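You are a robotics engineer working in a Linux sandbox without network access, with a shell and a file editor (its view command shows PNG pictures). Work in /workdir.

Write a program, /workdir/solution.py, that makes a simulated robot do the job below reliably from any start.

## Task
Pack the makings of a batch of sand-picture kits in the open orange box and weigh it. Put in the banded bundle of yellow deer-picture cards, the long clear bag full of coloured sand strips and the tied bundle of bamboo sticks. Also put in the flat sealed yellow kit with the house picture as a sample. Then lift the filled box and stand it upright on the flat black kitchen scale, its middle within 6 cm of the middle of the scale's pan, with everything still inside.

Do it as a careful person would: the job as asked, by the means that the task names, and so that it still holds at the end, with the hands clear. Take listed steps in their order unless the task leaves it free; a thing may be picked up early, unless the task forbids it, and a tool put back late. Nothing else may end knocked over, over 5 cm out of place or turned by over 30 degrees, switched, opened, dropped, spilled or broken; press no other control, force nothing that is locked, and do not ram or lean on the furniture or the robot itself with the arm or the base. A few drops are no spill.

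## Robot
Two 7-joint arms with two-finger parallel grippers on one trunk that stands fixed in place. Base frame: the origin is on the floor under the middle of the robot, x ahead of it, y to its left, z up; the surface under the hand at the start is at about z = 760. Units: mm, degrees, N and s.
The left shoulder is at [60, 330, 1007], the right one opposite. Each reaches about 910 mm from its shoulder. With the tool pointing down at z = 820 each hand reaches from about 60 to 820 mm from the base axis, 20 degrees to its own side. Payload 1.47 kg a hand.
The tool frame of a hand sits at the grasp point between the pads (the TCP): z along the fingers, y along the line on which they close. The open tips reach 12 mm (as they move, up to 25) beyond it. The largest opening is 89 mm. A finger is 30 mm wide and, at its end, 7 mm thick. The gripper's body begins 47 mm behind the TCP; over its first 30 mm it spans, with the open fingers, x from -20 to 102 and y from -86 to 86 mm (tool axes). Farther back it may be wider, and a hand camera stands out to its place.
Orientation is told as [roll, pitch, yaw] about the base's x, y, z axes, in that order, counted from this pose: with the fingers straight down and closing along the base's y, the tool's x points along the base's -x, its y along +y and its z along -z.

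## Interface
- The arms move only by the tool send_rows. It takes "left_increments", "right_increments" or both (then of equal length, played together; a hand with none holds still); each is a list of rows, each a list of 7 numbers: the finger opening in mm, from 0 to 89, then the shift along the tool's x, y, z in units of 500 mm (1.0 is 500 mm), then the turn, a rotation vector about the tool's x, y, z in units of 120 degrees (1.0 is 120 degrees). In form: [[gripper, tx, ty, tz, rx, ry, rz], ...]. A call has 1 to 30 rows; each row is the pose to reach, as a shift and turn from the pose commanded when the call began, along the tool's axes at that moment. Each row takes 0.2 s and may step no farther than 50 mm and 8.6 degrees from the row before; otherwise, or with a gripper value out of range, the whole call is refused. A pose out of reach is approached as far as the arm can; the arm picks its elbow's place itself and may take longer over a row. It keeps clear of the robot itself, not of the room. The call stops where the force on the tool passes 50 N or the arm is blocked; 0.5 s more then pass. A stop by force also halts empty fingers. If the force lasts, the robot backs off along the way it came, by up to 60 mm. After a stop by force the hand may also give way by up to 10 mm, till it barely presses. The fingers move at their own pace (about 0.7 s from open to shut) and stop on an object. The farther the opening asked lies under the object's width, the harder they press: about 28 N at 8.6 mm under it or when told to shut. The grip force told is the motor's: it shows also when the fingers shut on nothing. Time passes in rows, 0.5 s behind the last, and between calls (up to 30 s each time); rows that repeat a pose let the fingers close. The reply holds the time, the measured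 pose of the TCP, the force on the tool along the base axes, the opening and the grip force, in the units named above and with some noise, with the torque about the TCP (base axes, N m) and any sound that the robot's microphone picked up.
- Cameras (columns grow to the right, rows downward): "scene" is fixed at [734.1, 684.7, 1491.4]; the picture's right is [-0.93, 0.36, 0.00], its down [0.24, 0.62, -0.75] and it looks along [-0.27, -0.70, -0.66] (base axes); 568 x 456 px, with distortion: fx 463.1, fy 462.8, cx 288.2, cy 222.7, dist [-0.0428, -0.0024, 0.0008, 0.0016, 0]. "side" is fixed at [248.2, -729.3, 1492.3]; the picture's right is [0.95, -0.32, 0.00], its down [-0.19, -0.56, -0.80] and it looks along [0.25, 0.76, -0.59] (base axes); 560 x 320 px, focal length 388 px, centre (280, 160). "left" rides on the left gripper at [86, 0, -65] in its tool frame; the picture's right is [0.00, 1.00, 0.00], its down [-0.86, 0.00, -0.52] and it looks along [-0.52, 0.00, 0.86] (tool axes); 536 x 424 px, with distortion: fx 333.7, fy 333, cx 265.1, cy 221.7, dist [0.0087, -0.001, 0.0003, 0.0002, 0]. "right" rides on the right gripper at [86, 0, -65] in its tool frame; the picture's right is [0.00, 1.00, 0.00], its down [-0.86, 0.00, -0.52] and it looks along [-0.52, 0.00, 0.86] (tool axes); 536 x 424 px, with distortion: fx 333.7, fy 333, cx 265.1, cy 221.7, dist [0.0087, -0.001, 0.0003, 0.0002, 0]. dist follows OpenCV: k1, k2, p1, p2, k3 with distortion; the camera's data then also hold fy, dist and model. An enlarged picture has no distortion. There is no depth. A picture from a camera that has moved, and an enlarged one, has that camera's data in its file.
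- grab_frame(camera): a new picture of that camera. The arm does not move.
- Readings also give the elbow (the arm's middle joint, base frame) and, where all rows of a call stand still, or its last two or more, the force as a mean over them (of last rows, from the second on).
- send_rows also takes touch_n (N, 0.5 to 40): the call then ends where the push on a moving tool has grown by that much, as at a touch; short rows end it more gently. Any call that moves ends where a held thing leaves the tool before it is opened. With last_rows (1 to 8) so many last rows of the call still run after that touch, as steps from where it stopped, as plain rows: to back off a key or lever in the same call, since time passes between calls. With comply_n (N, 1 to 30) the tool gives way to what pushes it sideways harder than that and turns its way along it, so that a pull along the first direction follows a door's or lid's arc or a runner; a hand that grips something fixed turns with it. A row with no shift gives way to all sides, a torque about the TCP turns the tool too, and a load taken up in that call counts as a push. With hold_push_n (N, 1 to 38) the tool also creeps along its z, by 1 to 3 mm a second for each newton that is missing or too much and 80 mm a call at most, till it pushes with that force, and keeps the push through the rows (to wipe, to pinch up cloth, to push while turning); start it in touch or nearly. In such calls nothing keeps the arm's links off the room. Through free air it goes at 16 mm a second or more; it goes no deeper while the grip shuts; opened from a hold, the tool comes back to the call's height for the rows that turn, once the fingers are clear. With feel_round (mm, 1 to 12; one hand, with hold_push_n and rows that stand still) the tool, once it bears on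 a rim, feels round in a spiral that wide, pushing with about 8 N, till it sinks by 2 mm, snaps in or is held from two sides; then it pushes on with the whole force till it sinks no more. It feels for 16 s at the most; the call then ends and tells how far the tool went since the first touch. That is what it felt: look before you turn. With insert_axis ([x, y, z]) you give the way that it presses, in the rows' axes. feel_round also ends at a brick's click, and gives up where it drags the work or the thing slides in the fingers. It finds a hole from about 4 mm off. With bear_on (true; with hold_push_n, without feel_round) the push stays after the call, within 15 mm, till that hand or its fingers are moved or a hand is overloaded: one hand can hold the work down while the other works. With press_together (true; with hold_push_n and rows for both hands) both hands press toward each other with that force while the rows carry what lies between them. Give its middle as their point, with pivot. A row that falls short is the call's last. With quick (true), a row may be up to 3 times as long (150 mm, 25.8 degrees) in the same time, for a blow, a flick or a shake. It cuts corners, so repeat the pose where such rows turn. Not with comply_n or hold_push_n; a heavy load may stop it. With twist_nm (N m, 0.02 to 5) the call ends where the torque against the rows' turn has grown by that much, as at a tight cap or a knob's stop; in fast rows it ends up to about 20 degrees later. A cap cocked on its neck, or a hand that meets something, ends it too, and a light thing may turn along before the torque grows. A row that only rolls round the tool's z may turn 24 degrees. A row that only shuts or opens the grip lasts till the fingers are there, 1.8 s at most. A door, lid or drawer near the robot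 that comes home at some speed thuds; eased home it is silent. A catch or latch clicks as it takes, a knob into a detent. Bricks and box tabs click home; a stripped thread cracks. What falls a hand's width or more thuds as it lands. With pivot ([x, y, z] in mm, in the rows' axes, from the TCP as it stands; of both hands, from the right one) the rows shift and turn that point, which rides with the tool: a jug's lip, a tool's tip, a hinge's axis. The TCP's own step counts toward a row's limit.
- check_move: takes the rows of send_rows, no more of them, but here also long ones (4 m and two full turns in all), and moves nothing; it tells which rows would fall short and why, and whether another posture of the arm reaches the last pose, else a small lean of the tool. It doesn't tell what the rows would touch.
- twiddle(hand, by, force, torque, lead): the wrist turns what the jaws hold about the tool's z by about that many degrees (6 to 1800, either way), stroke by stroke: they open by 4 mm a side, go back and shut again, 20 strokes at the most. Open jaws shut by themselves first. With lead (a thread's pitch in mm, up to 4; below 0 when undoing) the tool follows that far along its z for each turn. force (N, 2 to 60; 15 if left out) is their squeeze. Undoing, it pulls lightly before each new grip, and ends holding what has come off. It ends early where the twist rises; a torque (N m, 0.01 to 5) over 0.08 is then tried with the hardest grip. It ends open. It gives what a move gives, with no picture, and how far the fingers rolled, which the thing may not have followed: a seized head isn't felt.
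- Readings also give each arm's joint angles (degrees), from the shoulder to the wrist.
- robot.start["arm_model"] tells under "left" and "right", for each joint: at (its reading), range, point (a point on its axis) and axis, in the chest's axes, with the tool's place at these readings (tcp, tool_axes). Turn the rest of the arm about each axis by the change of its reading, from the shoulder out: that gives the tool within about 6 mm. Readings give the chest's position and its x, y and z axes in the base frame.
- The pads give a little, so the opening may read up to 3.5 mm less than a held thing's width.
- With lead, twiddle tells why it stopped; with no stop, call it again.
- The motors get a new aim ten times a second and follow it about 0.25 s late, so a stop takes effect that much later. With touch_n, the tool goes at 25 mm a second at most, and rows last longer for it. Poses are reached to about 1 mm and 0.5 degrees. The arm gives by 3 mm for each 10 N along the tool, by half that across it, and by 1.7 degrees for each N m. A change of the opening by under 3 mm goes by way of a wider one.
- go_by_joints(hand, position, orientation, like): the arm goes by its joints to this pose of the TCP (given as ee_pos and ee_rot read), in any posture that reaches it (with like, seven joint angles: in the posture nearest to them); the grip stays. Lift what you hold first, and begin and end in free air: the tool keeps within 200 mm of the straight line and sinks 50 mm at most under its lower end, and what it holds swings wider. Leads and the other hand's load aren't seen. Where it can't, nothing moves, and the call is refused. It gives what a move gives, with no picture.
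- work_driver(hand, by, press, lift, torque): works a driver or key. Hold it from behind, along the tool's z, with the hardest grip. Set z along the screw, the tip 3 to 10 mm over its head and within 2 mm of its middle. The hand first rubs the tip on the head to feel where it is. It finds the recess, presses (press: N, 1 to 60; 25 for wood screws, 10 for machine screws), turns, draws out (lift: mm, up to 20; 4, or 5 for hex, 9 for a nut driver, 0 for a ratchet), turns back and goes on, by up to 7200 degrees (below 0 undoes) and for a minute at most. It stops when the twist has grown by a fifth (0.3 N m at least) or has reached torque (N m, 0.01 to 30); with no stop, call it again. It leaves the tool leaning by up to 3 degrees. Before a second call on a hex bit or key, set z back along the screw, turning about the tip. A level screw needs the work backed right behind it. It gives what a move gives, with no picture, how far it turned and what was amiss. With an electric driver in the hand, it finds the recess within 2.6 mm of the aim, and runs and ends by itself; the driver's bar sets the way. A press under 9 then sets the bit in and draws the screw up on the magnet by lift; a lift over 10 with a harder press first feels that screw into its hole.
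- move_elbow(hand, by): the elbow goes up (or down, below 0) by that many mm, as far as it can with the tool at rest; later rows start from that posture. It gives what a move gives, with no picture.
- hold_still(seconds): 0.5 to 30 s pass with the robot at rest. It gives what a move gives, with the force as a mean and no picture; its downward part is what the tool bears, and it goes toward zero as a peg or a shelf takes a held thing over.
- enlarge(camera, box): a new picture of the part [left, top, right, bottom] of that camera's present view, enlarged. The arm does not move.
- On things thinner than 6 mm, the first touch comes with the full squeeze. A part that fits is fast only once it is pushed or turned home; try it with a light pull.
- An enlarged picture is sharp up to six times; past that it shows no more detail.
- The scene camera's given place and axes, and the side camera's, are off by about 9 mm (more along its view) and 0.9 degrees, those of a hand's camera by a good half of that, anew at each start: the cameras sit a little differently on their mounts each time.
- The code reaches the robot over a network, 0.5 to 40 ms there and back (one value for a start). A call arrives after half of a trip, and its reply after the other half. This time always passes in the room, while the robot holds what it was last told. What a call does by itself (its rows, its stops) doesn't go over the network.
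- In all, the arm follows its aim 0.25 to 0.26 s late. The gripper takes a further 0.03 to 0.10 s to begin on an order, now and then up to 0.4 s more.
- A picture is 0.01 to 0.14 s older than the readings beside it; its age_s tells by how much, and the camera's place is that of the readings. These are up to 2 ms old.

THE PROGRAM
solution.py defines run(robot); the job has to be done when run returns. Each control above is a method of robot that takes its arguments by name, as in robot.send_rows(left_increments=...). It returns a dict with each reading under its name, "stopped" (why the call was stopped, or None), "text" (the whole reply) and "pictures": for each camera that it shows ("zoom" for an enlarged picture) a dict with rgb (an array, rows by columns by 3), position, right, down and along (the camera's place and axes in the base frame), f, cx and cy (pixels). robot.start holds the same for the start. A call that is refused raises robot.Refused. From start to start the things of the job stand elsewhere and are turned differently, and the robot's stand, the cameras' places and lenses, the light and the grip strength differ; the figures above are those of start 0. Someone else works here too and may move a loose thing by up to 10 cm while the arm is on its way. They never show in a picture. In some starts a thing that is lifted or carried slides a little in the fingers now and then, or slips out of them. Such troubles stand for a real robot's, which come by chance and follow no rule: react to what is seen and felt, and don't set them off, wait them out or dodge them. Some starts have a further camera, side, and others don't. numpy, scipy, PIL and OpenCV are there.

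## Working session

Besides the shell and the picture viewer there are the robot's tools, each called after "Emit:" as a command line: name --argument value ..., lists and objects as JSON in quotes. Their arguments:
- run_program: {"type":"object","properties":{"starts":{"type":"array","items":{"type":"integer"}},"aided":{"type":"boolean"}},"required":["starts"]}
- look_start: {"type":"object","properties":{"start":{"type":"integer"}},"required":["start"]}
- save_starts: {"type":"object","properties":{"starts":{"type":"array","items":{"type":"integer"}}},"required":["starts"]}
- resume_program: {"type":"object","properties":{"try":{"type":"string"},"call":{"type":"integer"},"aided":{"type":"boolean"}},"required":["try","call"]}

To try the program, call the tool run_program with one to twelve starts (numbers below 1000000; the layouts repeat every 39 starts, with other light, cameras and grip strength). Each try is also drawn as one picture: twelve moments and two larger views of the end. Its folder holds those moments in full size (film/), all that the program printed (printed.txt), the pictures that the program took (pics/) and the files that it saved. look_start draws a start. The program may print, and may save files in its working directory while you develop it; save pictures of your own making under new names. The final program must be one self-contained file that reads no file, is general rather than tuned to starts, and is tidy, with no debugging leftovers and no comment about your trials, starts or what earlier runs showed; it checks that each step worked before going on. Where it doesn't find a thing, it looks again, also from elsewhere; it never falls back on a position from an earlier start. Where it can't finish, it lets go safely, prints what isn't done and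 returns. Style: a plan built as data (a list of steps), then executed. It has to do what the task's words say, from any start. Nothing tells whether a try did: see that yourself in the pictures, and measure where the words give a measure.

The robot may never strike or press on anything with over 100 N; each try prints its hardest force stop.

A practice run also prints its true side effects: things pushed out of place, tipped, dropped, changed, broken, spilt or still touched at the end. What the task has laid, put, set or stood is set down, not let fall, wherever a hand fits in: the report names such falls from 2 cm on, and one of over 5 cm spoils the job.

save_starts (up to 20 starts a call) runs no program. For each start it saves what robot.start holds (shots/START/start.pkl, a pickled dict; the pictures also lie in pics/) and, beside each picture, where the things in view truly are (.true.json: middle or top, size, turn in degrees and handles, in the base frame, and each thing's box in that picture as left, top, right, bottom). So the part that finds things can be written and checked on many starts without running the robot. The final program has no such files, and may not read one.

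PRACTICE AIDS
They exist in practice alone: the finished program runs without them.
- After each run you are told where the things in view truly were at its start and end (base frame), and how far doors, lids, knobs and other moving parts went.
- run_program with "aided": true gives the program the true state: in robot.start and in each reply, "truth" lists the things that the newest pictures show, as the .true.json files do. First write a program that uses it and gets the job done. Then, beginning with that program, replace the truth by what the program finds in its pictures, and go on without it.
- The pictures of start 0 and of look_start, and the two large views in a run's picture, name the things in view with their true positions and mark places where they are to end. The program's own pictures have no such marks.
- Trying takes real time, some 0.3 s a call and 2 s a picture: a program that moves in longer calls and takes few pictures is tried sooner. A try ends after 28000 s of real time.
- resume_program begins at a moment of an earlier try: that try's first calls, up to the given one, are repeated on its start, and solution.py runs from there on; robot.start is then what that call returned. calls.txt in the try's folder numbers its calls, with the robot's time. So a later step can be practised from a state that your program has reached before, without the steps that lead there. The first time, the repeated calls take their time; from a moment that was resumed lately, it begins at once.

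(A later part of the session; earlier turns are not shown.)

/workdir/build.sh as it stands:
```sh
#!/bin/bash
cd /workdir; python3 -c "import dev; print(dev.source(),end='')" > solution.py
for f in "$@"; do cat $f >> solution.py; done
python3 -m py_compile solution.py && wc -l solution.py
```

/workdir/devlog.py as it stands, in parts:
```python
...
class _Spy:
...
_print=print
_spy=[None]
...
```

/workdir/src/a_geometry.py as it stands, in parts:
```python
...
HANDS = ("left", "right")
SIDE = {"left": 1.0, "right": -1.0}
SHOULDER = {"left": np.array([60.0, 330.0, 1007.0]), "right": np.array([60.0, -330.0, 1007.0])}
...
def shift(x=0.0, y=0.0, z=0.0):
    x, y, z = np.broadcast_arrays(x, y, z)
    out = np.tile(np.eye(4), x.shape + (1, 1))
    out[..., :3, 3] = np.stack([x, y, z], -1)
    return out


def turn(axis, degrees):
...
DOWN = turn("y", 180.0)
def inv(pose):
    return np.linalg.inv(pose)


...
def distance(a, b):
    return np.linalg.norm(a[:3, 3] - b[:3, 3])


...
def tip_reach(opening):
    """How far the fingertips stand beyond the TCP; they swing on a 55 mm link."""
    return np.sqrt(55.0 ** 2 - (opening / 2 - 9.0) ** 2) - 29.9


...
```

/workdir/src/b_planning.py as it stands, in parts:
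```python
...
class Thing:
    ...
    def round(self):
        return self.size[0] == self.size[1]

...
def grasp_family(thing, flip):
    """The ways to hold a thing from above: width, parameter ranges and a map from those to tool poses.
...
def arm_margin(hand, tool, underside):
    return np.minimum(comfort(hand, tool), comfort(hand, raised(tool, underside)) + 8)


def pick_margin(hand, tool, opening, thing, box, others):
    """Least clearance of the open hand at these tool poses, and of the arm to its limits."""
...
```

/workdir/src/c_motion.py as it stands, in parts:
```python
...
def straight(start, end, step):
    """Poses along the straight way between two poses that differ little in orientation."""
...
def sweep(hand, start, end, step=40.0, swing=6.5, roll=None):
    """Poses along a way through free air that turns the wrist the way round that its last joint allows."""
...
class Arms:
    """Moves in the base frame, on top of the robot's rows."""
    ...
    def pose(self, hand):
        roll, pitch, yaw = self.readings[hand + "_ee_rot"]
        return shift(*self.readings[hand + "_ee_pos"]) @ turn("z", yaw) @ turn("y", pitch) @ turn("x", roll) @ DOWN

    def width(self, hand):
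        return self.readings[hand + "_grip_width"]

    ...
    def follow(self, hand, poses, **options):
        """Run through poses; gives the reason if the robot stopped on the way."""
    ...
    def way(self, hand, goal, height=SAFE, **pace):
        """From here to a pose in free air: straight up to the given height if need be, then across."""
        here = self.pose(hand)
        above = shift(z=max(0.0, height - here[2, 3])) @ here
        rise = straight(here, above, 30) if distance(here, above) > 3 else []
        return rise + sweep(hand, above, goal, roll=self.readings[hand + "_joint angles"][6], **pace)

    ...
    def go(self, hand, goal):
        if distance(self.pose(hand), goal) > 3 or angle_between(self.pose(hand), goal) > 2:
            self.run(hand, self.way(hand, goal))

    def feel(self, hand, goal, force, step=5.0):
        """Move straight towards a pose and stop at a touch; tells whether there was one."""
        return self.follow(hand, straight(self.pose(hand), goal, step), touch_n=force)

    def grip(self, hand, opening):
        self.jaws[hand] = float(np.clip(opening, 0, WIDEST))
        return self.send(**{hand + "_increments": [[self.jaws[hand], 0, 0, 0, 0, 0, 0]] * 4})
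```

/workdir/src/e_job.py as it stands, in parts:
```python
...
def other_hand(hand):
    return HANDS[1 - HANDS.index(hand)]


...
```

View /workdir/v/a.png

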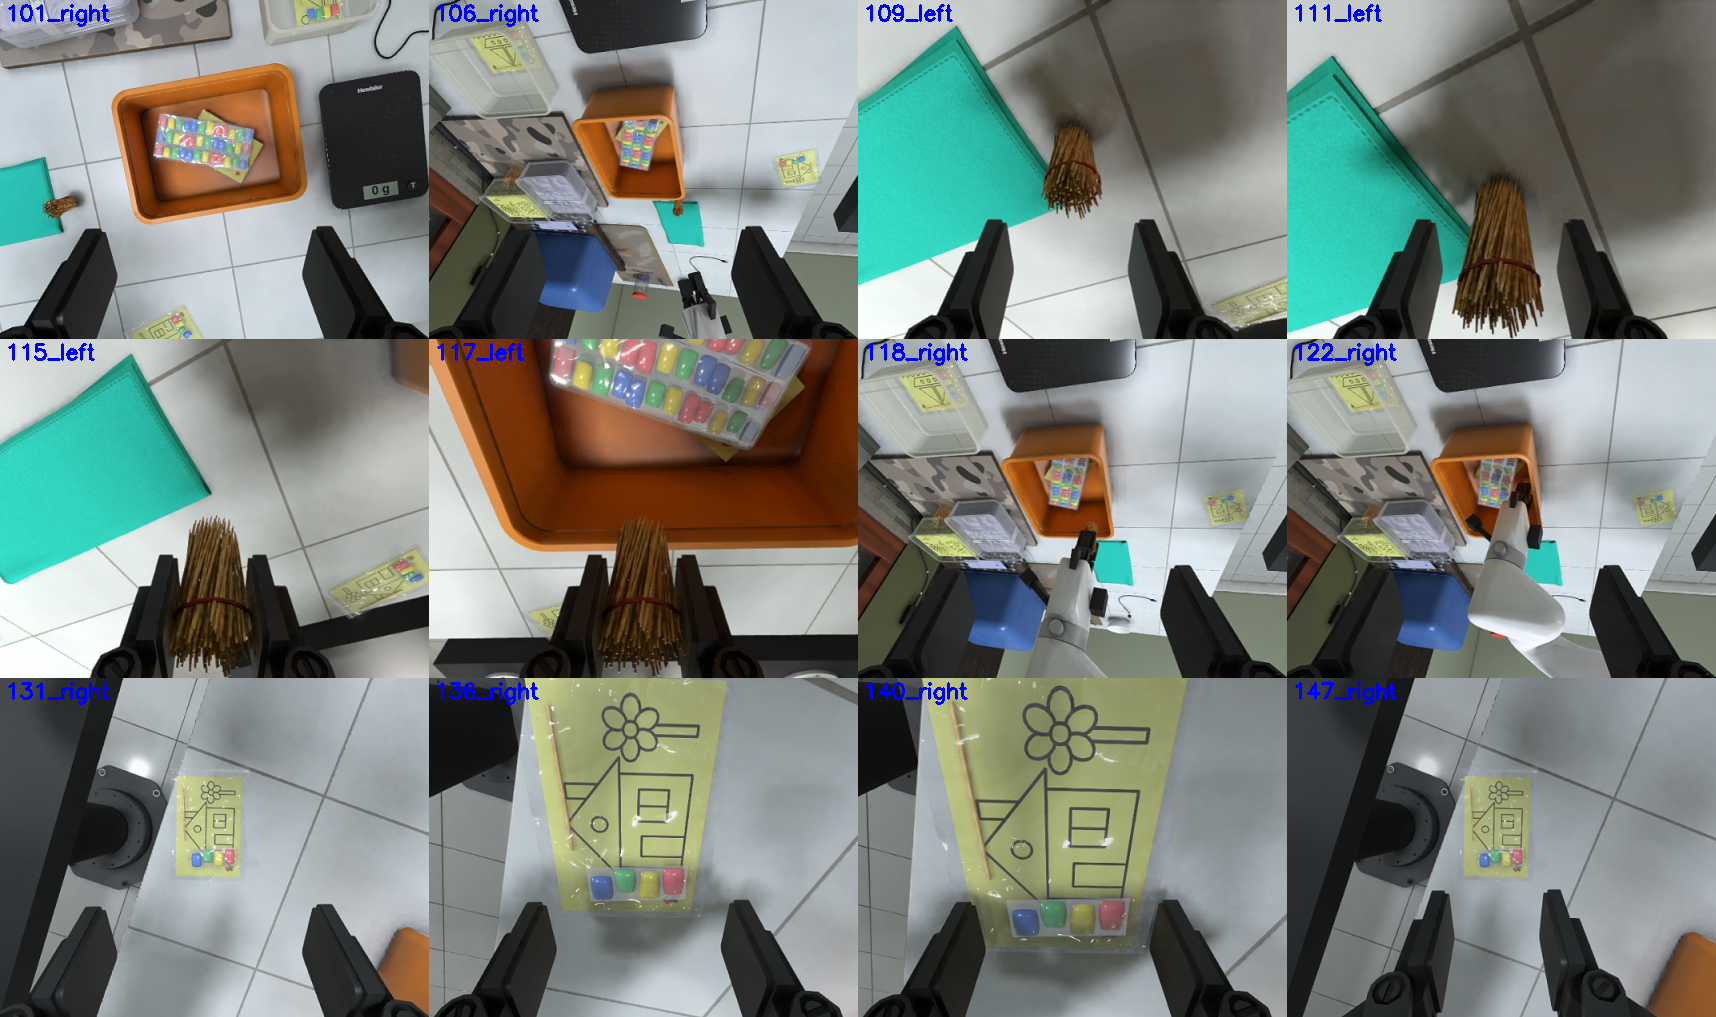

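```bash
cd /workdir && sed -n '60p;130p' runs/009_start9/log.txt; sed -n '105,120p' runs/009_start9/calls.txt | cut -c1-250
cat > x_kit.py <<'EOF'

def run(robot):
    robot=_spy[0]=_Spy(robot)
    arms=Arms(robot)
    L=lambda *a: (robot.log.write('# '+' '.join(str(x) for x in a)+'\n'),robot.log.flush())
    def rel(hand):
        c,yaw,tilt,_=robot.T['kit']
        p=(inv(arms.pose(hand))@np.r_[c,1])[:3]
        return f"z{arms.pose(hand)[2,3]:.1f} kit z{c[2]} tilt{tilt} rel{p.round(1)} w{arms.width(hand)} f{arms.readings[hand+'_finger_force']}"
    for trial,(along,push) in enumerate([(0,0),(8,0),(0,1.5)]):
        thing=robot.thing('kit')
        best=None
        for hand in HANDS:
            for flip in (0,180):
                w,_,tools=grasp_family(thing,flip)
                tool=thing.pose@shift(along)@tools(np.zeros((1,4)))[0]
                m=min(arm_margin(hand,tool,760),pick_margin(hand,tool,77.,thing,robot.thing('box'),[]))+(0.5 if flip==0 else 0)
                m=min(m,15)-abs(tool[1,3]-SHOULDER[hand][1])*0.002
                if best is None or m>best[0]: best=(m,hand,tool,flip)
        m,hand,tool,flip=best
        o=other_hand(hand)
        arms.go(o,shift(330,SIDE[o]*480,1080)@turn('z',SIDE[o]*60)@DOWN)
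        arms.jaws[hand]=70
        try:
            arms.run(hand,arms.way(hand,shift(z=130)@tool)+straight(shift(z=130)@tool,shift(z=30)@tool,25))
            robot.grab_frame(camera=hand)
            if distance(robot.thing('kit').pose,thing.pose)>3:
                _print('moved'); continue
            lift=tip_reach(w)-tip_reach(70)
            arms.feel(hand,shift(z=4)@tool,3)
            arms.feel(hand,shift(z=-lift-5)@tool,2.5,1.0)
            zt=arms.pose(hand)[2,3]
            tool=shift(z=zt+lift-push-tool[2,3])@tool
            arms.run(hand,[tool]*2)
            arms.grip(hand,40)
            _print(f"trial {trial} {hand} flip{flip} touch {zt:.1f} F{arms.readings[hand+'_wrist_force']}",rel(hand))
            base=arms.pose(hand)
            ok=True
            for dz in (5,15,40,130):
                s=arms.follow(hand,straight(arms.pose(hand),shift(z=dz)@base,10))
                _print('   ',dz,rel(hand),'LEFT' if s else '')
                if s: ok=False;break
            if ok:
                for d in (1,0):
                    s=arms.follow(hand,sweep(hand,arms.pose(hand),shift(30*d,-100*d,130)@base@turn('z',30*d),20,4))
                    _print('    side',rel(hand),'LEFT' if s else '')
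                    if s: ok=False;break
            if ok:
                arms.follow(hand,straight(arms.pose(hand),shift(z=15)@base,15))
                arms.feel(hand,shift(z=-2)@base,3,2)
            arms.grip(hand,66)
            arms.follow(hand,straight(arms.pose(hand),shift(z=130)@base,25))
            robot.grab_frame(camera=hand)
        except Trouble as e:
            _print('trouble',e)
EOF
./build.sh devlog.py x_kit.py
```

```text
54 send_ t99.4 l n10 [528.6,115.2,882.1] [-0.6,19.1,87.0] F[-0.2,-0.5,2.5] w60.8 f0.2 q[11,11,7,120,24,45,-90] STOP stopped in row 8 (left hand): the held thing left the tool; the commanded p >> bag[524,79,772]y-3t0
116 send_ t210.5 r n10 [364.5,105.3,868.4] [0.6,0.3,-70.3] F[0.1,0.4,3.3] w41.5 f0.0 q[39,18,16,111,-6,50,-49] STOP stopped in row 8 (right hand): the held thing left the tool; the commanded  >> kit[343,139,764]y110t0
105 196.5 s send_rows
106 196.5 s grab_frame
107 196.5 s grab_frame
108 197.6 s check_move
109 200.7 s send_rows
110 200.7 s grab_frame
111 202.6 s send_rows
112 205.9 s send_rows
113 206.8 s send_rows
114 206.8 s grab_frame
115 208.6 s send_rows
116 210.5 s send_rows
117 212.0 s send_rows
118 212.1 s grab_frame
119 215.5 s send_rows
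120 215.5 s grab_frame
878 solution.py
```

Emit:
run_program --starts '[9,3,2,4,6,7]' --aided true

```text
start 9: the program ran to its end; ended at 94 s after 49 calls; force stops 0; side effects: kit was dropped, not set down; stiff sealed kit was let fall 10 cm into its place; picture: runs/010_start9/film.png
truly, at the start (base frame, mm): card bundle middle [384.0, -275.0, 770.0], turned -174.0 degrees; orange delivery box middle [690.0, -10.0, 815.0], turned -90.0 degrees; bag of sand strips middle [525.0, 77.0, 772.0], turned -3.0 degrees; stick bundle middle [635.0, 258.0, 792.0], turned 63.0 degrees; stiff sealed kit middle [344.0, 141.0, 764.0], turned 108.0 degrees; kitchen scale pan top [668.0, -290.0, 778.0], turned -90.0 degrees
truly, at the end (base frame, mm): card bundle middle [384.0, -275.0, 770.0], turned -174.0 degrees; orange delivery box middle [690.0, -10.0, 815.0], turned -90.0 degrees; bag of sand strips middle [525.0, 77.0, 772.0], turned -3.0 degrees; stick bundle middle [635.0, 258.0, 792.0], turned 63.0 degrees; stiff sealed kit middle [344.0, 146.0, 764.0], turned 103.0 degrees; kitchen scale pan top [668.0, -290.0, 778.0], turned -90.0 degrees; kitchen scale tare button middle [564.0, -345.0, 779.0], slid to -0.0 (shut 0.0, open 2.0)
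truly, parts that move: kitchen scale tare button slides from 0 (shut) to 2 (open) mm: -0 at the start, -0 to -0 on the way, -0 at the end; top stock drawer slides from 0 (shut) to 475 (open) mm: 0 at the start, 0 to 0 on the way, 0 at the end; second stock drawer slides from 0 (shut) to 475 (open) mm: 0 at the start, 0 to 0 on the way, 0 at the end
trial 0 left flip0 touch 781.8 F[0.6, -0.2, 1.6] z784.9 kit z764.0 tilt0 rel[-41.2   4.5  20.8] w56.9 f28.1
    5 z789.7 kit z768.0 tilt0 rel[-41.    4.3  21.6] w56.9 f28.5 
    15 z799.5 kit z778.0 tilt0 rel[-41.1   5.1  21.4] w56.9 f27.7 
    40 z824.6 kit z764.0 tilt0 rel[-39.1   4.4  60.5] w39.9 f0.3 
    130 z825.8 kit z764.0 tilt0 rel[-38.9   4.1  61.7] w39.9 f0.0 LEFT
trial 1 left flip0 touch 781.8 F[0.8, -0.4, 1.4] z785.0 kit z764.0 tilt0 rel[-32.6   5.3  21.2] w56.9 f28.1
    5 z790.3 kit z769.0 tilt0 rel[-32.6   4.2  21.5] w56.9 f27.8 
    15 z799.3 kit z778.0 tilt0 rel[-33.    4.9  21.5] w56.9 f27.8 
    40 z824.7 kit z803.0 tilt0 rel[-32.7   5.2  21.9] w56.9 f28.1 
    130 z915.5 kit z894.0 tilt0 rel[-32.9   5.1  21.7] w56.9 f28.2 
    side z914.5 kit z893.0 tilt0 rel[-32.6   4.6  21.6] w56.9 f28.2 
    side z915.4 kit z894.0 tilt0 rel[-32.3   4.8  21.6] w56.9 f28.0 
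trial 2 left flip0 touch 781.7 F[0.2, -0.1, 5.5] z785.0 kit z764.0 tilt0 rel[-39.1   4.5  20.9] w56.6 f27.9
    5 z788.3 kit z767.0 tilt0 rel[-40.    4.8  21.2] w56.6 f27.8 
    15 z800.4 kit z779.0 tilt0 rel[-39.9   4.8  21.3] w56.6 f27.3 
    40 z823.8 kit z803.0 tilt0 rel[-39.2   5.2  20.7] w56.6 f27.8 
    130 z915.9 kit z895.0 tilt0 rel[-39.5   4.7  20.8] w56.6 f28.1 
    side z915.2 kit z889.0 tilt4 rel[-38.4   6.4  26. ] w56.2 f27.7 
    side z914.6 kit z889.0 tilt4 rel[-39.4   6.3  25.5] w56.2 f27.9

start 3: the program ran to its end; ended at 95 s after 50 calls; force stops 0; side effects: none; picture: runs/010_start3/film.png
truly, at the start (base frame, mm): card bundle middle [514.0, -389.0, 770.0], turned -111.0 degrees; orange delivery box middle [740.0, 40.0, 815.0], turned -90.0 degrees; bag of sand strips middle [473.0, -38.0, 772.0], turned -58.0 degrees; stick bundle middle [793.0, 241.0, 792.0], turned 6.0 degrees; stiff sealed kit middle [455.0, 159.0, 764.0], turned 7.0 degrees; kitchen scale pan top [718.0, -240.0, 778.0], turned -90.0 degrees; kitchen scale tare button middle [614.0, -295.0, 779.0], slid to -0.0 (shut 0.0, open 2.0)
truly, at the end (base frame, mm): card bundle middle [514.0, -389.0, 770.0], turned -111.0 degrees; orange delivery box middle [740.0, 40.0, 815.0], turned -90.0 degrees; bag of sand strips middle [473.0, -38.0, 772.0], turned -58.0 degrees; stick bundle middle [793.0, 241.0, 792.0], turned 6.0 degrees; stiff sealed kit middle [462.0, 145.0, 764.0], turned 5.0 degrees; kitchen scale pan top [718.0, -240.0, 778.0], turned -90.0 degrees
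truly, parts that move: kitchen scale tare button slides from 0 (shut) to 2 (open) mm: -0 at the start, -0 to -0 on the way, -0 at the end; top stock drawer slides from 0 (shut) to 475 (open) mm: 0 at the start, 0 to 0 on the way, 0 at the end; second stock drawer slides from 0 (shut) to 475 (open) mm: 0 at the start, 0 to 0 on the way, 0 at the end
trial 0 left flip180 touch 781.6 F[1.4, 0.6, -0.3] z785.0 kit z764.0 tilt0 rel[41.4 -5.6 21. ] w56.4 f28.2
    5 z789.3 kit z768.0 tilt0 rel[41.8 -4.9 21.3] w56.4 f28.3 
    15 z800.1 kit z779.0 tilt0 rel[41.8 -4.8 21.1] w56.4 f28.3 
    40 z825.9 kit z804.0 tilt0 rel[41.3 -5.3 21.9] w56.4 f27.8 
    130 z914.6 kit z893.0 tilt0 rel[41.8 -5.6 21.9] w56.4 f27.8 
    side z914.6 kit z893.0 tilt0 rel[42.2 -4.9 21.6] w56.4 f27.3 
    side z915.1 kit z894.0 tilt0 rel[41.3 -5.1 21.1] w56.4 f28.2 
trial 1 left flip180 touch 781.7 F[-0.1, 0.1, 1.1] z785.1 kit z764.0 tilt0 rel[32.6 -5.2 21. ] w56.9 f27.8
    5 z789.7 kit z768.0 tilt0 rel[32.4 -4.4 21.5] w56.9 f28.2 
    15 z800.9 kit z779.0 tilt0 rel[32.2 -4.4 21.7] w56.9 f28.0 
    40 z824.7 kit z803.0 tilt0 rel[32.3 -5.3 21.6] w56.9 f28.2 
    130 z915.0 kit z894.0 tilt0 rel[33.3 -4.4 20.9] w56.9 f28.6 
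    side z914.2 kit z764.0 tilt0 rel[  8.2 -63.3 150.3] w40.0 f0.1 LEFT
trial 2 left flip180 touch 781.7 F[-1.1, -0.3, 4.0] z785.0 kit z764.0 tilt0 rel[39.9 -5.6 20.9] w56.1 f28.0
    5 z788.4 kit z767.0 tilt0 rel[39.7 -5.5 21.2] w56.1 f27.3 
    15 z799.4 kit z778.0 tilt0 rel[40.  -6.1 21.5] w56.1 f28.2 
    40 z825.6 kit z804.0 tilt0 rel[39.9 -6.2 21.4] w56.1 f28.1 
    130 z914.7 kit z893.0 tilt0 rel[39.5 -5.5 21.6] w56.1 f28.1 
    side z914.7 kit z893.0 tilt0 rel[40.1 -5.8 21.9] w56.1 f28.0 
    side z915.6 kit z894.0 tilt0 rel[40.2 -5.6 21.5] w56.1 f28.3

start 2: the program ran to its end; ended at 104 s after 53 calls; force stops 0; side effects: none; picture: runs/010_start2/film.png
truly, at the start (base frame, mm): card bundle middle [388.0, -361.0, 770.0], turned 161.0 degrees; orange delivery box middle [739.0, -39.0, 815.0], turned -74.0 degrees; bag of sand strips middle [452.0, 8.0, 772.0], turned -165.0 degrees; stick bundle middle [650.0, 153.0, 792.0], turned 106.0 degrees; stiff sealed kit middle [425.0, 180.0, 764.0], turned 165.0 degrees; kitchen scale pan top [718.0, -290.0, 778.0], turned -90.0 degrees; kitchen scale tare button middle [614.0, -345.0, 779.0], slid to -0.0 (shut 0.0, open 2.0)
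truly, at the end (base frame, mm): card bundle middle [388.0, -361.0, 770.0], turned 161.0 degrees; orange delivery box middle [739.0, -39.0, 815.0], turned -74.0 degrees; bag of sand strips middle [452.0, 8.0, 772.0], turned -165.0 degrees; stick bundle middle [650.0, 153.0, 792.0], turned 106.0 degrees; stiff sealed kit middle [427.0, 181.0, 764.0], turned 167.0 degrees; kitchen scale pan top [718.0, -290.0, 778.0], turned -90.0 degrees; green mat middle [698.0, 436.0, 761.0], its own corners [[773.0, 285.0, 761.0], [764.0, 585.0, 761.0], [758.0, 588.0, 763.0], [768.0, 288.0, 763.0]], 52% lying open; kitchen scale tare button middle [614.0, -345.0, 779.0], slid to -0.0 (shut 0.0, open 2.0)
truly, parts that move: kitchen scale tare button slides from 0 (shut) to 2 (open) mm: -0 at the start, -0 to -0 on the way, -0 at the end; top stock drawer slides from 0 (shut) to 475 (open) mm: 0 at the start, 0 to 0 on the way, 0 at the end
trial 0 left flip0 touch 781.7 F[-0.8, -0.5, 2.8] z785.0 kit z764.0 tilt0 rel[-40.    5.2  20.9] w56.8 f27.5
    5 z788.2 kit z767.0 tilt0 rel[-40.1   4.5  21.1] w56.8 f27.8 
    15 z801.1 kit z780.0 tilt0 rel[-41.2   4.6  21. ] w56.8 f27.8 
    40 z824.9 kit z803.0 tilt0 rel[-40.4   5.3  21.8] w56.8 f27.4 
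    130 z914.7 kit z893.0 tilt0 rel[-41.3   4.8  21.6] w56.8 f28.1 
    side z914.9 kit z893.0 tilt0 rel[-40.6   4.4  21.8] w56.8 f27.7 
    side z915.1 kit z894.0 tilt0 rel[-40.3   4.8  21.1] w56.8 f28.8 
trial 1 left flip0 touch 781.7 F[0.1, -0.2, 2.8] z785.1 kit z764.0 tilt0 rel[-32.    4.1  21. ] w56.8 f27.8
    5 z788.4 kit z767.0 tilt0 rel[-32.1   4.7  21.3] w56.8 f27.5 
    15 z799.9 kit z778.0 tilt0 rel[-32.5   4.8  21.8] w56.8 f27.5 
    40 z825.9 kit z804.0 tilt0 rel[-32.1   4.7  21.8] w56.8 f28.4 
    130 z913.9 kit z893.0 tilt0 rel[-32.5   4.9  21. ] w56.8 f28.5 
    side z915.6 kit z894.0 tilt1 rel[-32.4   4.9  21.3] w56.8 f28.1 
    side z914.5 kit z893.0 tilt0 rel[-31.6   4.5  21.4] w56.8 f27.6 
trial 2 left flip0 touch 781.7 F[0.9, -0.1, 2.4] z785.2 kit z764.0 tilt0 rel[-41.6   5.4  21.1] w56.4 f27.3
    5 z788.3 kit z767.0 tilt0 rel[-41.4   5.6  21.3] w56.4 f27.8 
    15 z800.3 kit z779.0 tilt0 rel[-41.7   4.8  21.3] w56.4 f27.5 
    40 z825.2 kit z804.0 tilt0 rel[-41.4   5.6  21.1] w56.4 f28.0 
    130 z914.7 kit z893.0 tilt0 rel[-41.1   5.   21.5] w56.4 f28.1 
    side z914.9 kit z893.0 tilt0 rel[-41.5   5.8  21.5] w56.4 f27.8 
    side z915.2 kit z894.0 tilt0 rel[-41.1   5.9  21.1] w56.4 f27.7

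start 4: the program ran to its end; ended at 103 s after 53 calls; force stops 0; side effects: none; picture: runs/010_start4/film.png
truly, at the start (base frame, mm): card bundle middle [365.0, -378.0, 770.0], turned -163.0 degrees; orange delivery box middle [690.0, -10.0, 815.0], turned -90.0 degrees; bag of sand strips middle [484.0, -50.0, 772.0], turned -42.0 degrees; stick bundle middle [743.0, 278.0, 792.0], turned 170.0 degrees; stiff sealed kit middle [361.0, 135.0, 764.0], turned -35.0 degrees; kitchen scale pan top [668.0, -290.0, 778.0], turned -90.0 degrees; kitchen scale tare button middle [564.0, -345.0, 779.0], slid to -0.0 (shut 0.0, open 2.0); kitchen scale middle [650.0, -290.0, 769.0], turned -90.0 degrees
truly, at the end (base frame, mm): card bundle middle [365.0, -378.0, 770.0], turned -163.0 degrees; orange delivery box middle [690.0, -10.0, 815.0], turned -90.0 degrees; bag of sand strips middle [484.0, -50.0, 772.0], turned -42.0 degrees; stick bundle middle [743.0, 278.0, 792.0], turned 170.0 degrees; stiff sealed kit middle [362.0, 134.0, 764.0], turned -33.0 degrees; kitchen scale pan top [668.0, -290.0, 778.0], turned -90.0 degrees; kitchen scale tare button middle [564.0, -345.0, 779.0], slid to -0.0 (shut 0.0, open 2.0)
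truly, parts that move: kitchen scale tare button slides from 0 (shut) to 2 (open) mm: -0 at the start, -0 to -0 on the way, -0 at the end; top stock drawer slides from 0 (shut) to 475 (open) mm: 0 at the start, 0 to 0 on the way, 0 at the end
trial 0 left flip180 touch 782.0 F[1.0, 0.0, 2.3] z785.1 kit z764.0 tilt0 rel[38.7 -5.5 21.1] w56.4 f27.6
    5 z789.4 kit z768.0 tilt0 rel[39.5 -4.9 21.4] w56.4 f27.9 
    15 z800.6 kit z779.0 tilt0 rel[39.7 -5.  21.6] w56.4 f27.2 
    40 z825.2 kit z804.0 tilt0 rel[38.8 -5.1 21. ] w56.4 f27.8 
    130 z915.1 kit z893.0 tilt0 rel[39.4 -4.7 22.2] w56.4 f27.9 
    side z915.3 kit z894.0 tilt0 rel[38.9 -5.6 21.5] w56.4 f27.4 
    side z915.0 kit z894.0 tilt0 rel[39.1 -4.9 20.9] w56.4 f27.6 
trial 1 left flip180 touch 781.6 F[-0.8, -0.1, 0.7] z785.0 kit z764.0 tilt0 rel[32.7 -5.2 21. ] w56.3 f28.0
    5 z789.9 kit z768.0 tilt0 rel[32.9 -4.8 21.8] w56.3 f28.4 
    15 z800.2 kit z779.0 tilt0 rel[32.7 -5.1 21.2] w56.3 f27.7 
    40 z824.5 kit z803.0 tilt0 rel[32.9 -5.6 21.5] w56.3 f27.9 
    130 z915.2 kit z894.0 tilt0 rel[32.3 -5.2 21.1] w56.3 f28.1 
    side z914.4 kit z894.0 tilt0 rel[33.3 -5.2 20.7] w56.3 f27.7 
    side z915.9 kit z895.0 tilt0 rel[32.7 -4.7 20.8] w56.3 f27.6 
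trial 2 left flip180 touch 781.3 F[-0.4, 0.2, 5.6] z784.8 kit z764.0 tilt0 rel[38.8 -5.  20.9] w57.0 f28.0
    5 z788.1 kit z767.0 tilt0 rel[38.7 -4.9 21.2] w57.0 f27.6 
    15 z800.0 kit z779.0 tilt0 rel[38.1 -4.8 21.1] w57.0 f28.3 
    40 z824.3 kit z803.0 tilt0 rel[38.7 -5.  21.4] w57.0 f27.4 
    130 z915.7 kit z894.0 tilt0 rel[39.  -5.1 21.8] w57.0 f28.1 
    side z914.2 kit z893.0 tilt0 rel[38.7 -4.9 21.6] w56.3 f27.4 
    side z915.6 kit z894.0 tilt0 rel[38.5 -4.6 21.5] w56.3 f27.9

start 6: the program ran to its end; ended at 101 s after 52 calls; force stops 0; side effects: none; picture: runs/010_start6/film.png
truly, at the start (base frame, mm): card bundle middle [487.0, -140.0, 770.0], turned 12.0 degrees; orange delivery box middle [740.0, 40.0, 815.0], turned -90.0 degrees; bag of sand strips middle [486.0, 55.0, 772.0], turned 104.0 degrees; stick bundle middle [841.0, 229.0, 792.0], turned -31.0 degrees; stiff sealed kit middle [440.0, 264.0, 764.0], turned 111.0 degrees; kitchen scale pan top [718.0, -240.0, 778.0], turned -90.0 degrees
truly, at the end (base frame, mm): card bundle middle [487.0, -140.0, 770.0], turned 12.0 degrees; orange delivery box middle [740.0, 40.0, 815.0], turned -90.0 degrees; bag of sand strips middle [486.0, 55.0, 772.0], turned 104.0 degrees; stick bundle middle [841.0, 229.0, 792.0], turned -31.0 degrees; stiff sealed kit middle [440.0, 262.0, 764.0], turned 112.0 degrees; kitchen scale pan top [718.0, -240.0, 778.0], turned -90.0 degrees; green mat middle [698.0, 486.0, 761.0], its own corners [[773.0, 335.0, 761.0], [764.0, 635.0, 761.0], [758.0, 638.0, 763.0], [768.0, 338.0, 763.0]], 52% lying open
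truly, parts that move: top stock drawer slides from 0 (shut) to 475 (open) mm: 0 at the start, 0 to 0 on the way, 0 at the end
trial 0 left flip0 touch 781.7 F[-0.6, -0.3, 1.8] z785.0 kit z764.0 tilt0 rel[-40.2   4.1  20.9] w56.8 f19.6
    5 z789.6 kit z768.0 tilt0 rel[-40.2   4.3  21.5] w56.8 f19.9 
    15 z800.4 kit z779.0 tilt0 rel[-40.4   4.6  21.3] w56.8 f19.8 
    40 z824.8 kit z804.0 tilt0 rel[-40.5   4.8  20.7] w56.8 f19.7 
    130 z915.2 kit z894.0 tilt1 rel[-39.7   5.1  21.4] w56.8 f19.8 
    side z914.5 kit z893.0 tilt0 rel[-40.1   4.2  21.2] w56.8 f20.2 
    side z914.7 kit z893.0 tilt0 rel[-40.4   4.2  21.8] w56.8 f19.8 
trial 1 left flip0 touch 781.7 F[0.6, 0.8, 0.7] z785.1 kit z764.0 tilt0 rel[-31.9   5.3  21.1] w56.5 f20.1
    5 z789.3 kit z768.0 tilt0 rel[-32.5   6.   21.3] w56.5 f20.4 
    15 z799.7 kit z778.0 tilt0 rel[-32.3   5.2  21.7] w56.5 f20.0 
    40 z826.0 kit z804.0 tilt0 rel[-32.6   5.2  22. ] w56.5 f19.5 
    130 z915.1 kit z893.0 tilt0 rel[-32.1   6.1  22.1] w56.5 f19.6 
    side z915.1 kit z893.0 tilt0 rel[-32.7   5.4  22.1] w56.5 f19.6 
    side z915.0 kit z893.0 tilt0 rel[-32.3   5.9  22. ] w56.5 f19.6 
trial 2 left flip0 touch 781.4 F[-0.7, -0.8, 4.2] z785.0 kit z764.0 tilt0 rel[-41.6   4.   20.9] w56.9 f19.6
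    5 z787.4 kit z766.0 tilt0 rel[-40.9   4.3  21.4] w56.9 f19.7 
    15 z799.7 kit z778.0 tilt0 rel[-41.7   4.3  21.7] w56.9 f19.9 
    40 z826.2 kit z805.0 tilt0 rel[-41.7   4.1  21. ] w56.9 f19.5 
    130 z914.8 kit z893.0 tilt0 rel[-41.8   4.5  21.9] w56.9 f19.3 
    side z914.4 kit z893.0 tilt0 rel[-41.6   4.8  21.4] w56.9 f20.3 
    side z915.5 kit z894.0 tilt0 rel[-41.7   4.4  21.4] w56.9 f19.7

start 7: the program ran to its end; ended at 71 s after 37 calls; force stops 0; side effects: none; picture: runs/010_start7/film.png
truly, at the start (base frame, mm): card bundle middle [448.0, -270.0, 770.0], turned -140.0 degrees; orange delivery box middle [695.0, 14.0, 815.0], turned -75.0 degrees; bag of sand strips middle [419.0, 114.0, 772.0], turned 78.0 degrees; stick bundle middle [625.0, 194.0, 792.0], turned -43.0 degrees; stiff sealed kit middle [459.0, 317.0, 764.0], turned 85.0 degrees; kitchen scale pan top [718.0, -290.0, 778.0], turned -90.0 degrees
truly, at the end (base frame, mm): card bundle middle [448.0, -270.0, 770.0], turned -140.0 degrees; orange delivery box middle [695.0, 14.0, 815.0], turned -75.0 degrees; bag of sand strips middle [419.0, 114.0, 772.0], turned 78.0 degrees; stick bundle middle [625.0, 194.0, 792.0], turned -43.0 degrees; stiff sealed kit middle [406.0, 328.0, 764.0], turned 86.0 degrees; kitchen scale pan top [718.0, -290.0, 778.0], turned -90.0 degrees; green mat middle [698.0, 436.0, 761.0], its own corners [[773.0, 285.0, 761.0], [764.0, 585.0, 761.0], [758.0, 588.0, 763.0], [768.0, 288.0, 763.0]], 52% lying open; kitchen scale tare button middle [614.0, -345.0, 779.0], slid to -0.0 (shut 0.0, open 2.0)
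truly, parts that move: kitchen scale tare button slides from 0 (shut) to 2 (open) mm: -0 at the start, -0 to -0 on the way, -0 at the end
trial 0 left flip0 touch 781.7 F[0.0, -0.5, 3.0] z784.9 kit z764.0 tilt0 rel[-40.1   4.1  20.9] w56.8 f27.5
    5 z790.0 kit z768.0 tilt0 rel[-39.5   4.5  22. ] w56.8 f27.6 
    15 z799.5 kit z778.0 tilt0 rel[-39.3   5.1  21.4] w56.8 f27.9 
    40 z825.2 kit z804.0 tilt0 rel[-40.1   4.2  21.3] w56.8 f27.8 
    130 z914.6 kit z893.0 tilt0 rel[-39.9   4.9  21.5] w56.8 f27.3 
    side z915.6 kit z894.0 tilt0 rel[-39.1   4.9  21.7] w56.8 f27.9 
    side z914.7 kit z894.0 tilt0 rel[-39.5   4.8  20.8] w56.8 f28.4 
moved
trial 2 left flip0 touch 781.6 F[-0.1, -0.2, 4.7] z785.1 kit z764.0 tilt0 rel[-40.2   4.2  21. ] w56.7 f27.6
    5 z788.6 kit z767.0 tilt0 rel[-39.9   4.7  21.5] w56.7 f27.4 
    15 z799.4 kit z778.0 tilt0 rel[-39.3   5.1  21.5] w56.7 f27.8 
    40 z825.9 kit z804.0 tilt1 rel[-40.2   4.7  21.9] w56.7 f28.1 
    130 z914.7 kit z893.0 tilt1 rel[-39.5   4.6  21.5] w56.7 f28.1 
    side z915.0 kit z893.0 tilt1 rel[-39.1   4.5  21.9] w56.7 f27.8 
    side z914.9 kit z893.0 tilt1 rel[-39.3   4.6  22. ] w56.7 f27.8
```

```bash
cd /workdir && cat > x_kit.py <<'EOF'

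def run(robot):
    robot=_spy[0]=_Spy(robot)
    arms=Arms(robot)
    def rel(hand,n):
        c,yaw,tilt,_=robot.T[n]
        return np.r_[(inv(arms.pose(hand))@np.r_[c,1])[:3],tilt,arms.width(hand)]
    for trial,(name,squeeze) in enumerate([('cards',16),('kit',5),('kit',16),('kit',5)]):
        thing=robot.thing(name)
        hand='right' if name=='cards' else 'left'
        best=None
        for flip in (0,180):
            w,_,tools=grasp_family(thing,flip)
            tool=thing.pose@tools(np.array([[0,0,0,17.]]))[0]
            m=min(arm_margin(hand,tool,760),pick_margin(hand,tool,89. if name=='cards' else 70.,thing,robot.thing('box'),[]))
            if best is None or m>best[0]: best=(m,hand,tool,flip)
        m,hand,tool,flip=best
        if m<0: _print(name,'skip'); continue
        o=other_hand(hand)
        arms.go(o,shift(330,SIDE[o]*480,1080)@turn('z',SIDE[o]*60)@DOWN)
        arms.jaws[hand]=70 if name=='kit' else 89
        try:
            arms.run(hand,arms.way(hand,shift(z=130)@tool)+straight(shift(z=130)@tool,shift(z=30)@tool,25))
            robot.grab_frame(camera=hand)
            if distance(robot.thing(name).pose,thing.pose)>3:
                _print('moved'); continue
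            arms.feel(hand,tool,3)
            arms.grip(hand,w-squeeze)
            base=arms.pose(hand); r0=rel(hand,name); t0=arms.readings['t']
            out=f"{name} f{arms.readings[hand+'_finger_force']:.0f} w{r0[4]}:"
            ok=True
            for k in range(10):
                goal=shift(z=130)@base if k%2==0 else shift(30,-100*SIDE[hand],130)@base@turn('z',20)
                s=arms.follow(hand,sweep(hand,arms.pose(hand),goal,20,4))
                r=rel(hand,name)
                if np.abs(r-r0).max()>1.8 or s:
                    out+=f" [k{k} t{arms.readings['t']-t0:.0f} {(r-r0).round().astype(int)}{' LEFT' if s else ''}]"; r0=r
                if s: ok=False;break
            if ok:
                arms.follow(hand,sweep(hand,arms.pose(hand),shift(z=130)@base,20,4)+straight(shift(z=130)@base,shift(z=25)@base,15))
                arms.feel(hand,shift(z=-2)@base,3,2)
                out+=f" down {(rel(hand,name)-r0).round().astype(int)}"
            _print(out)
            arms.grip(hand,w+10)
            arms.follow(hand,straight(arms.pose(hand),shift(z=130)@base,25))
        except Trouble as e:
            _print('trouble',e)
EOF
./build.sh devlog.py x_kit.py
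```

```text
870 solution.py
```

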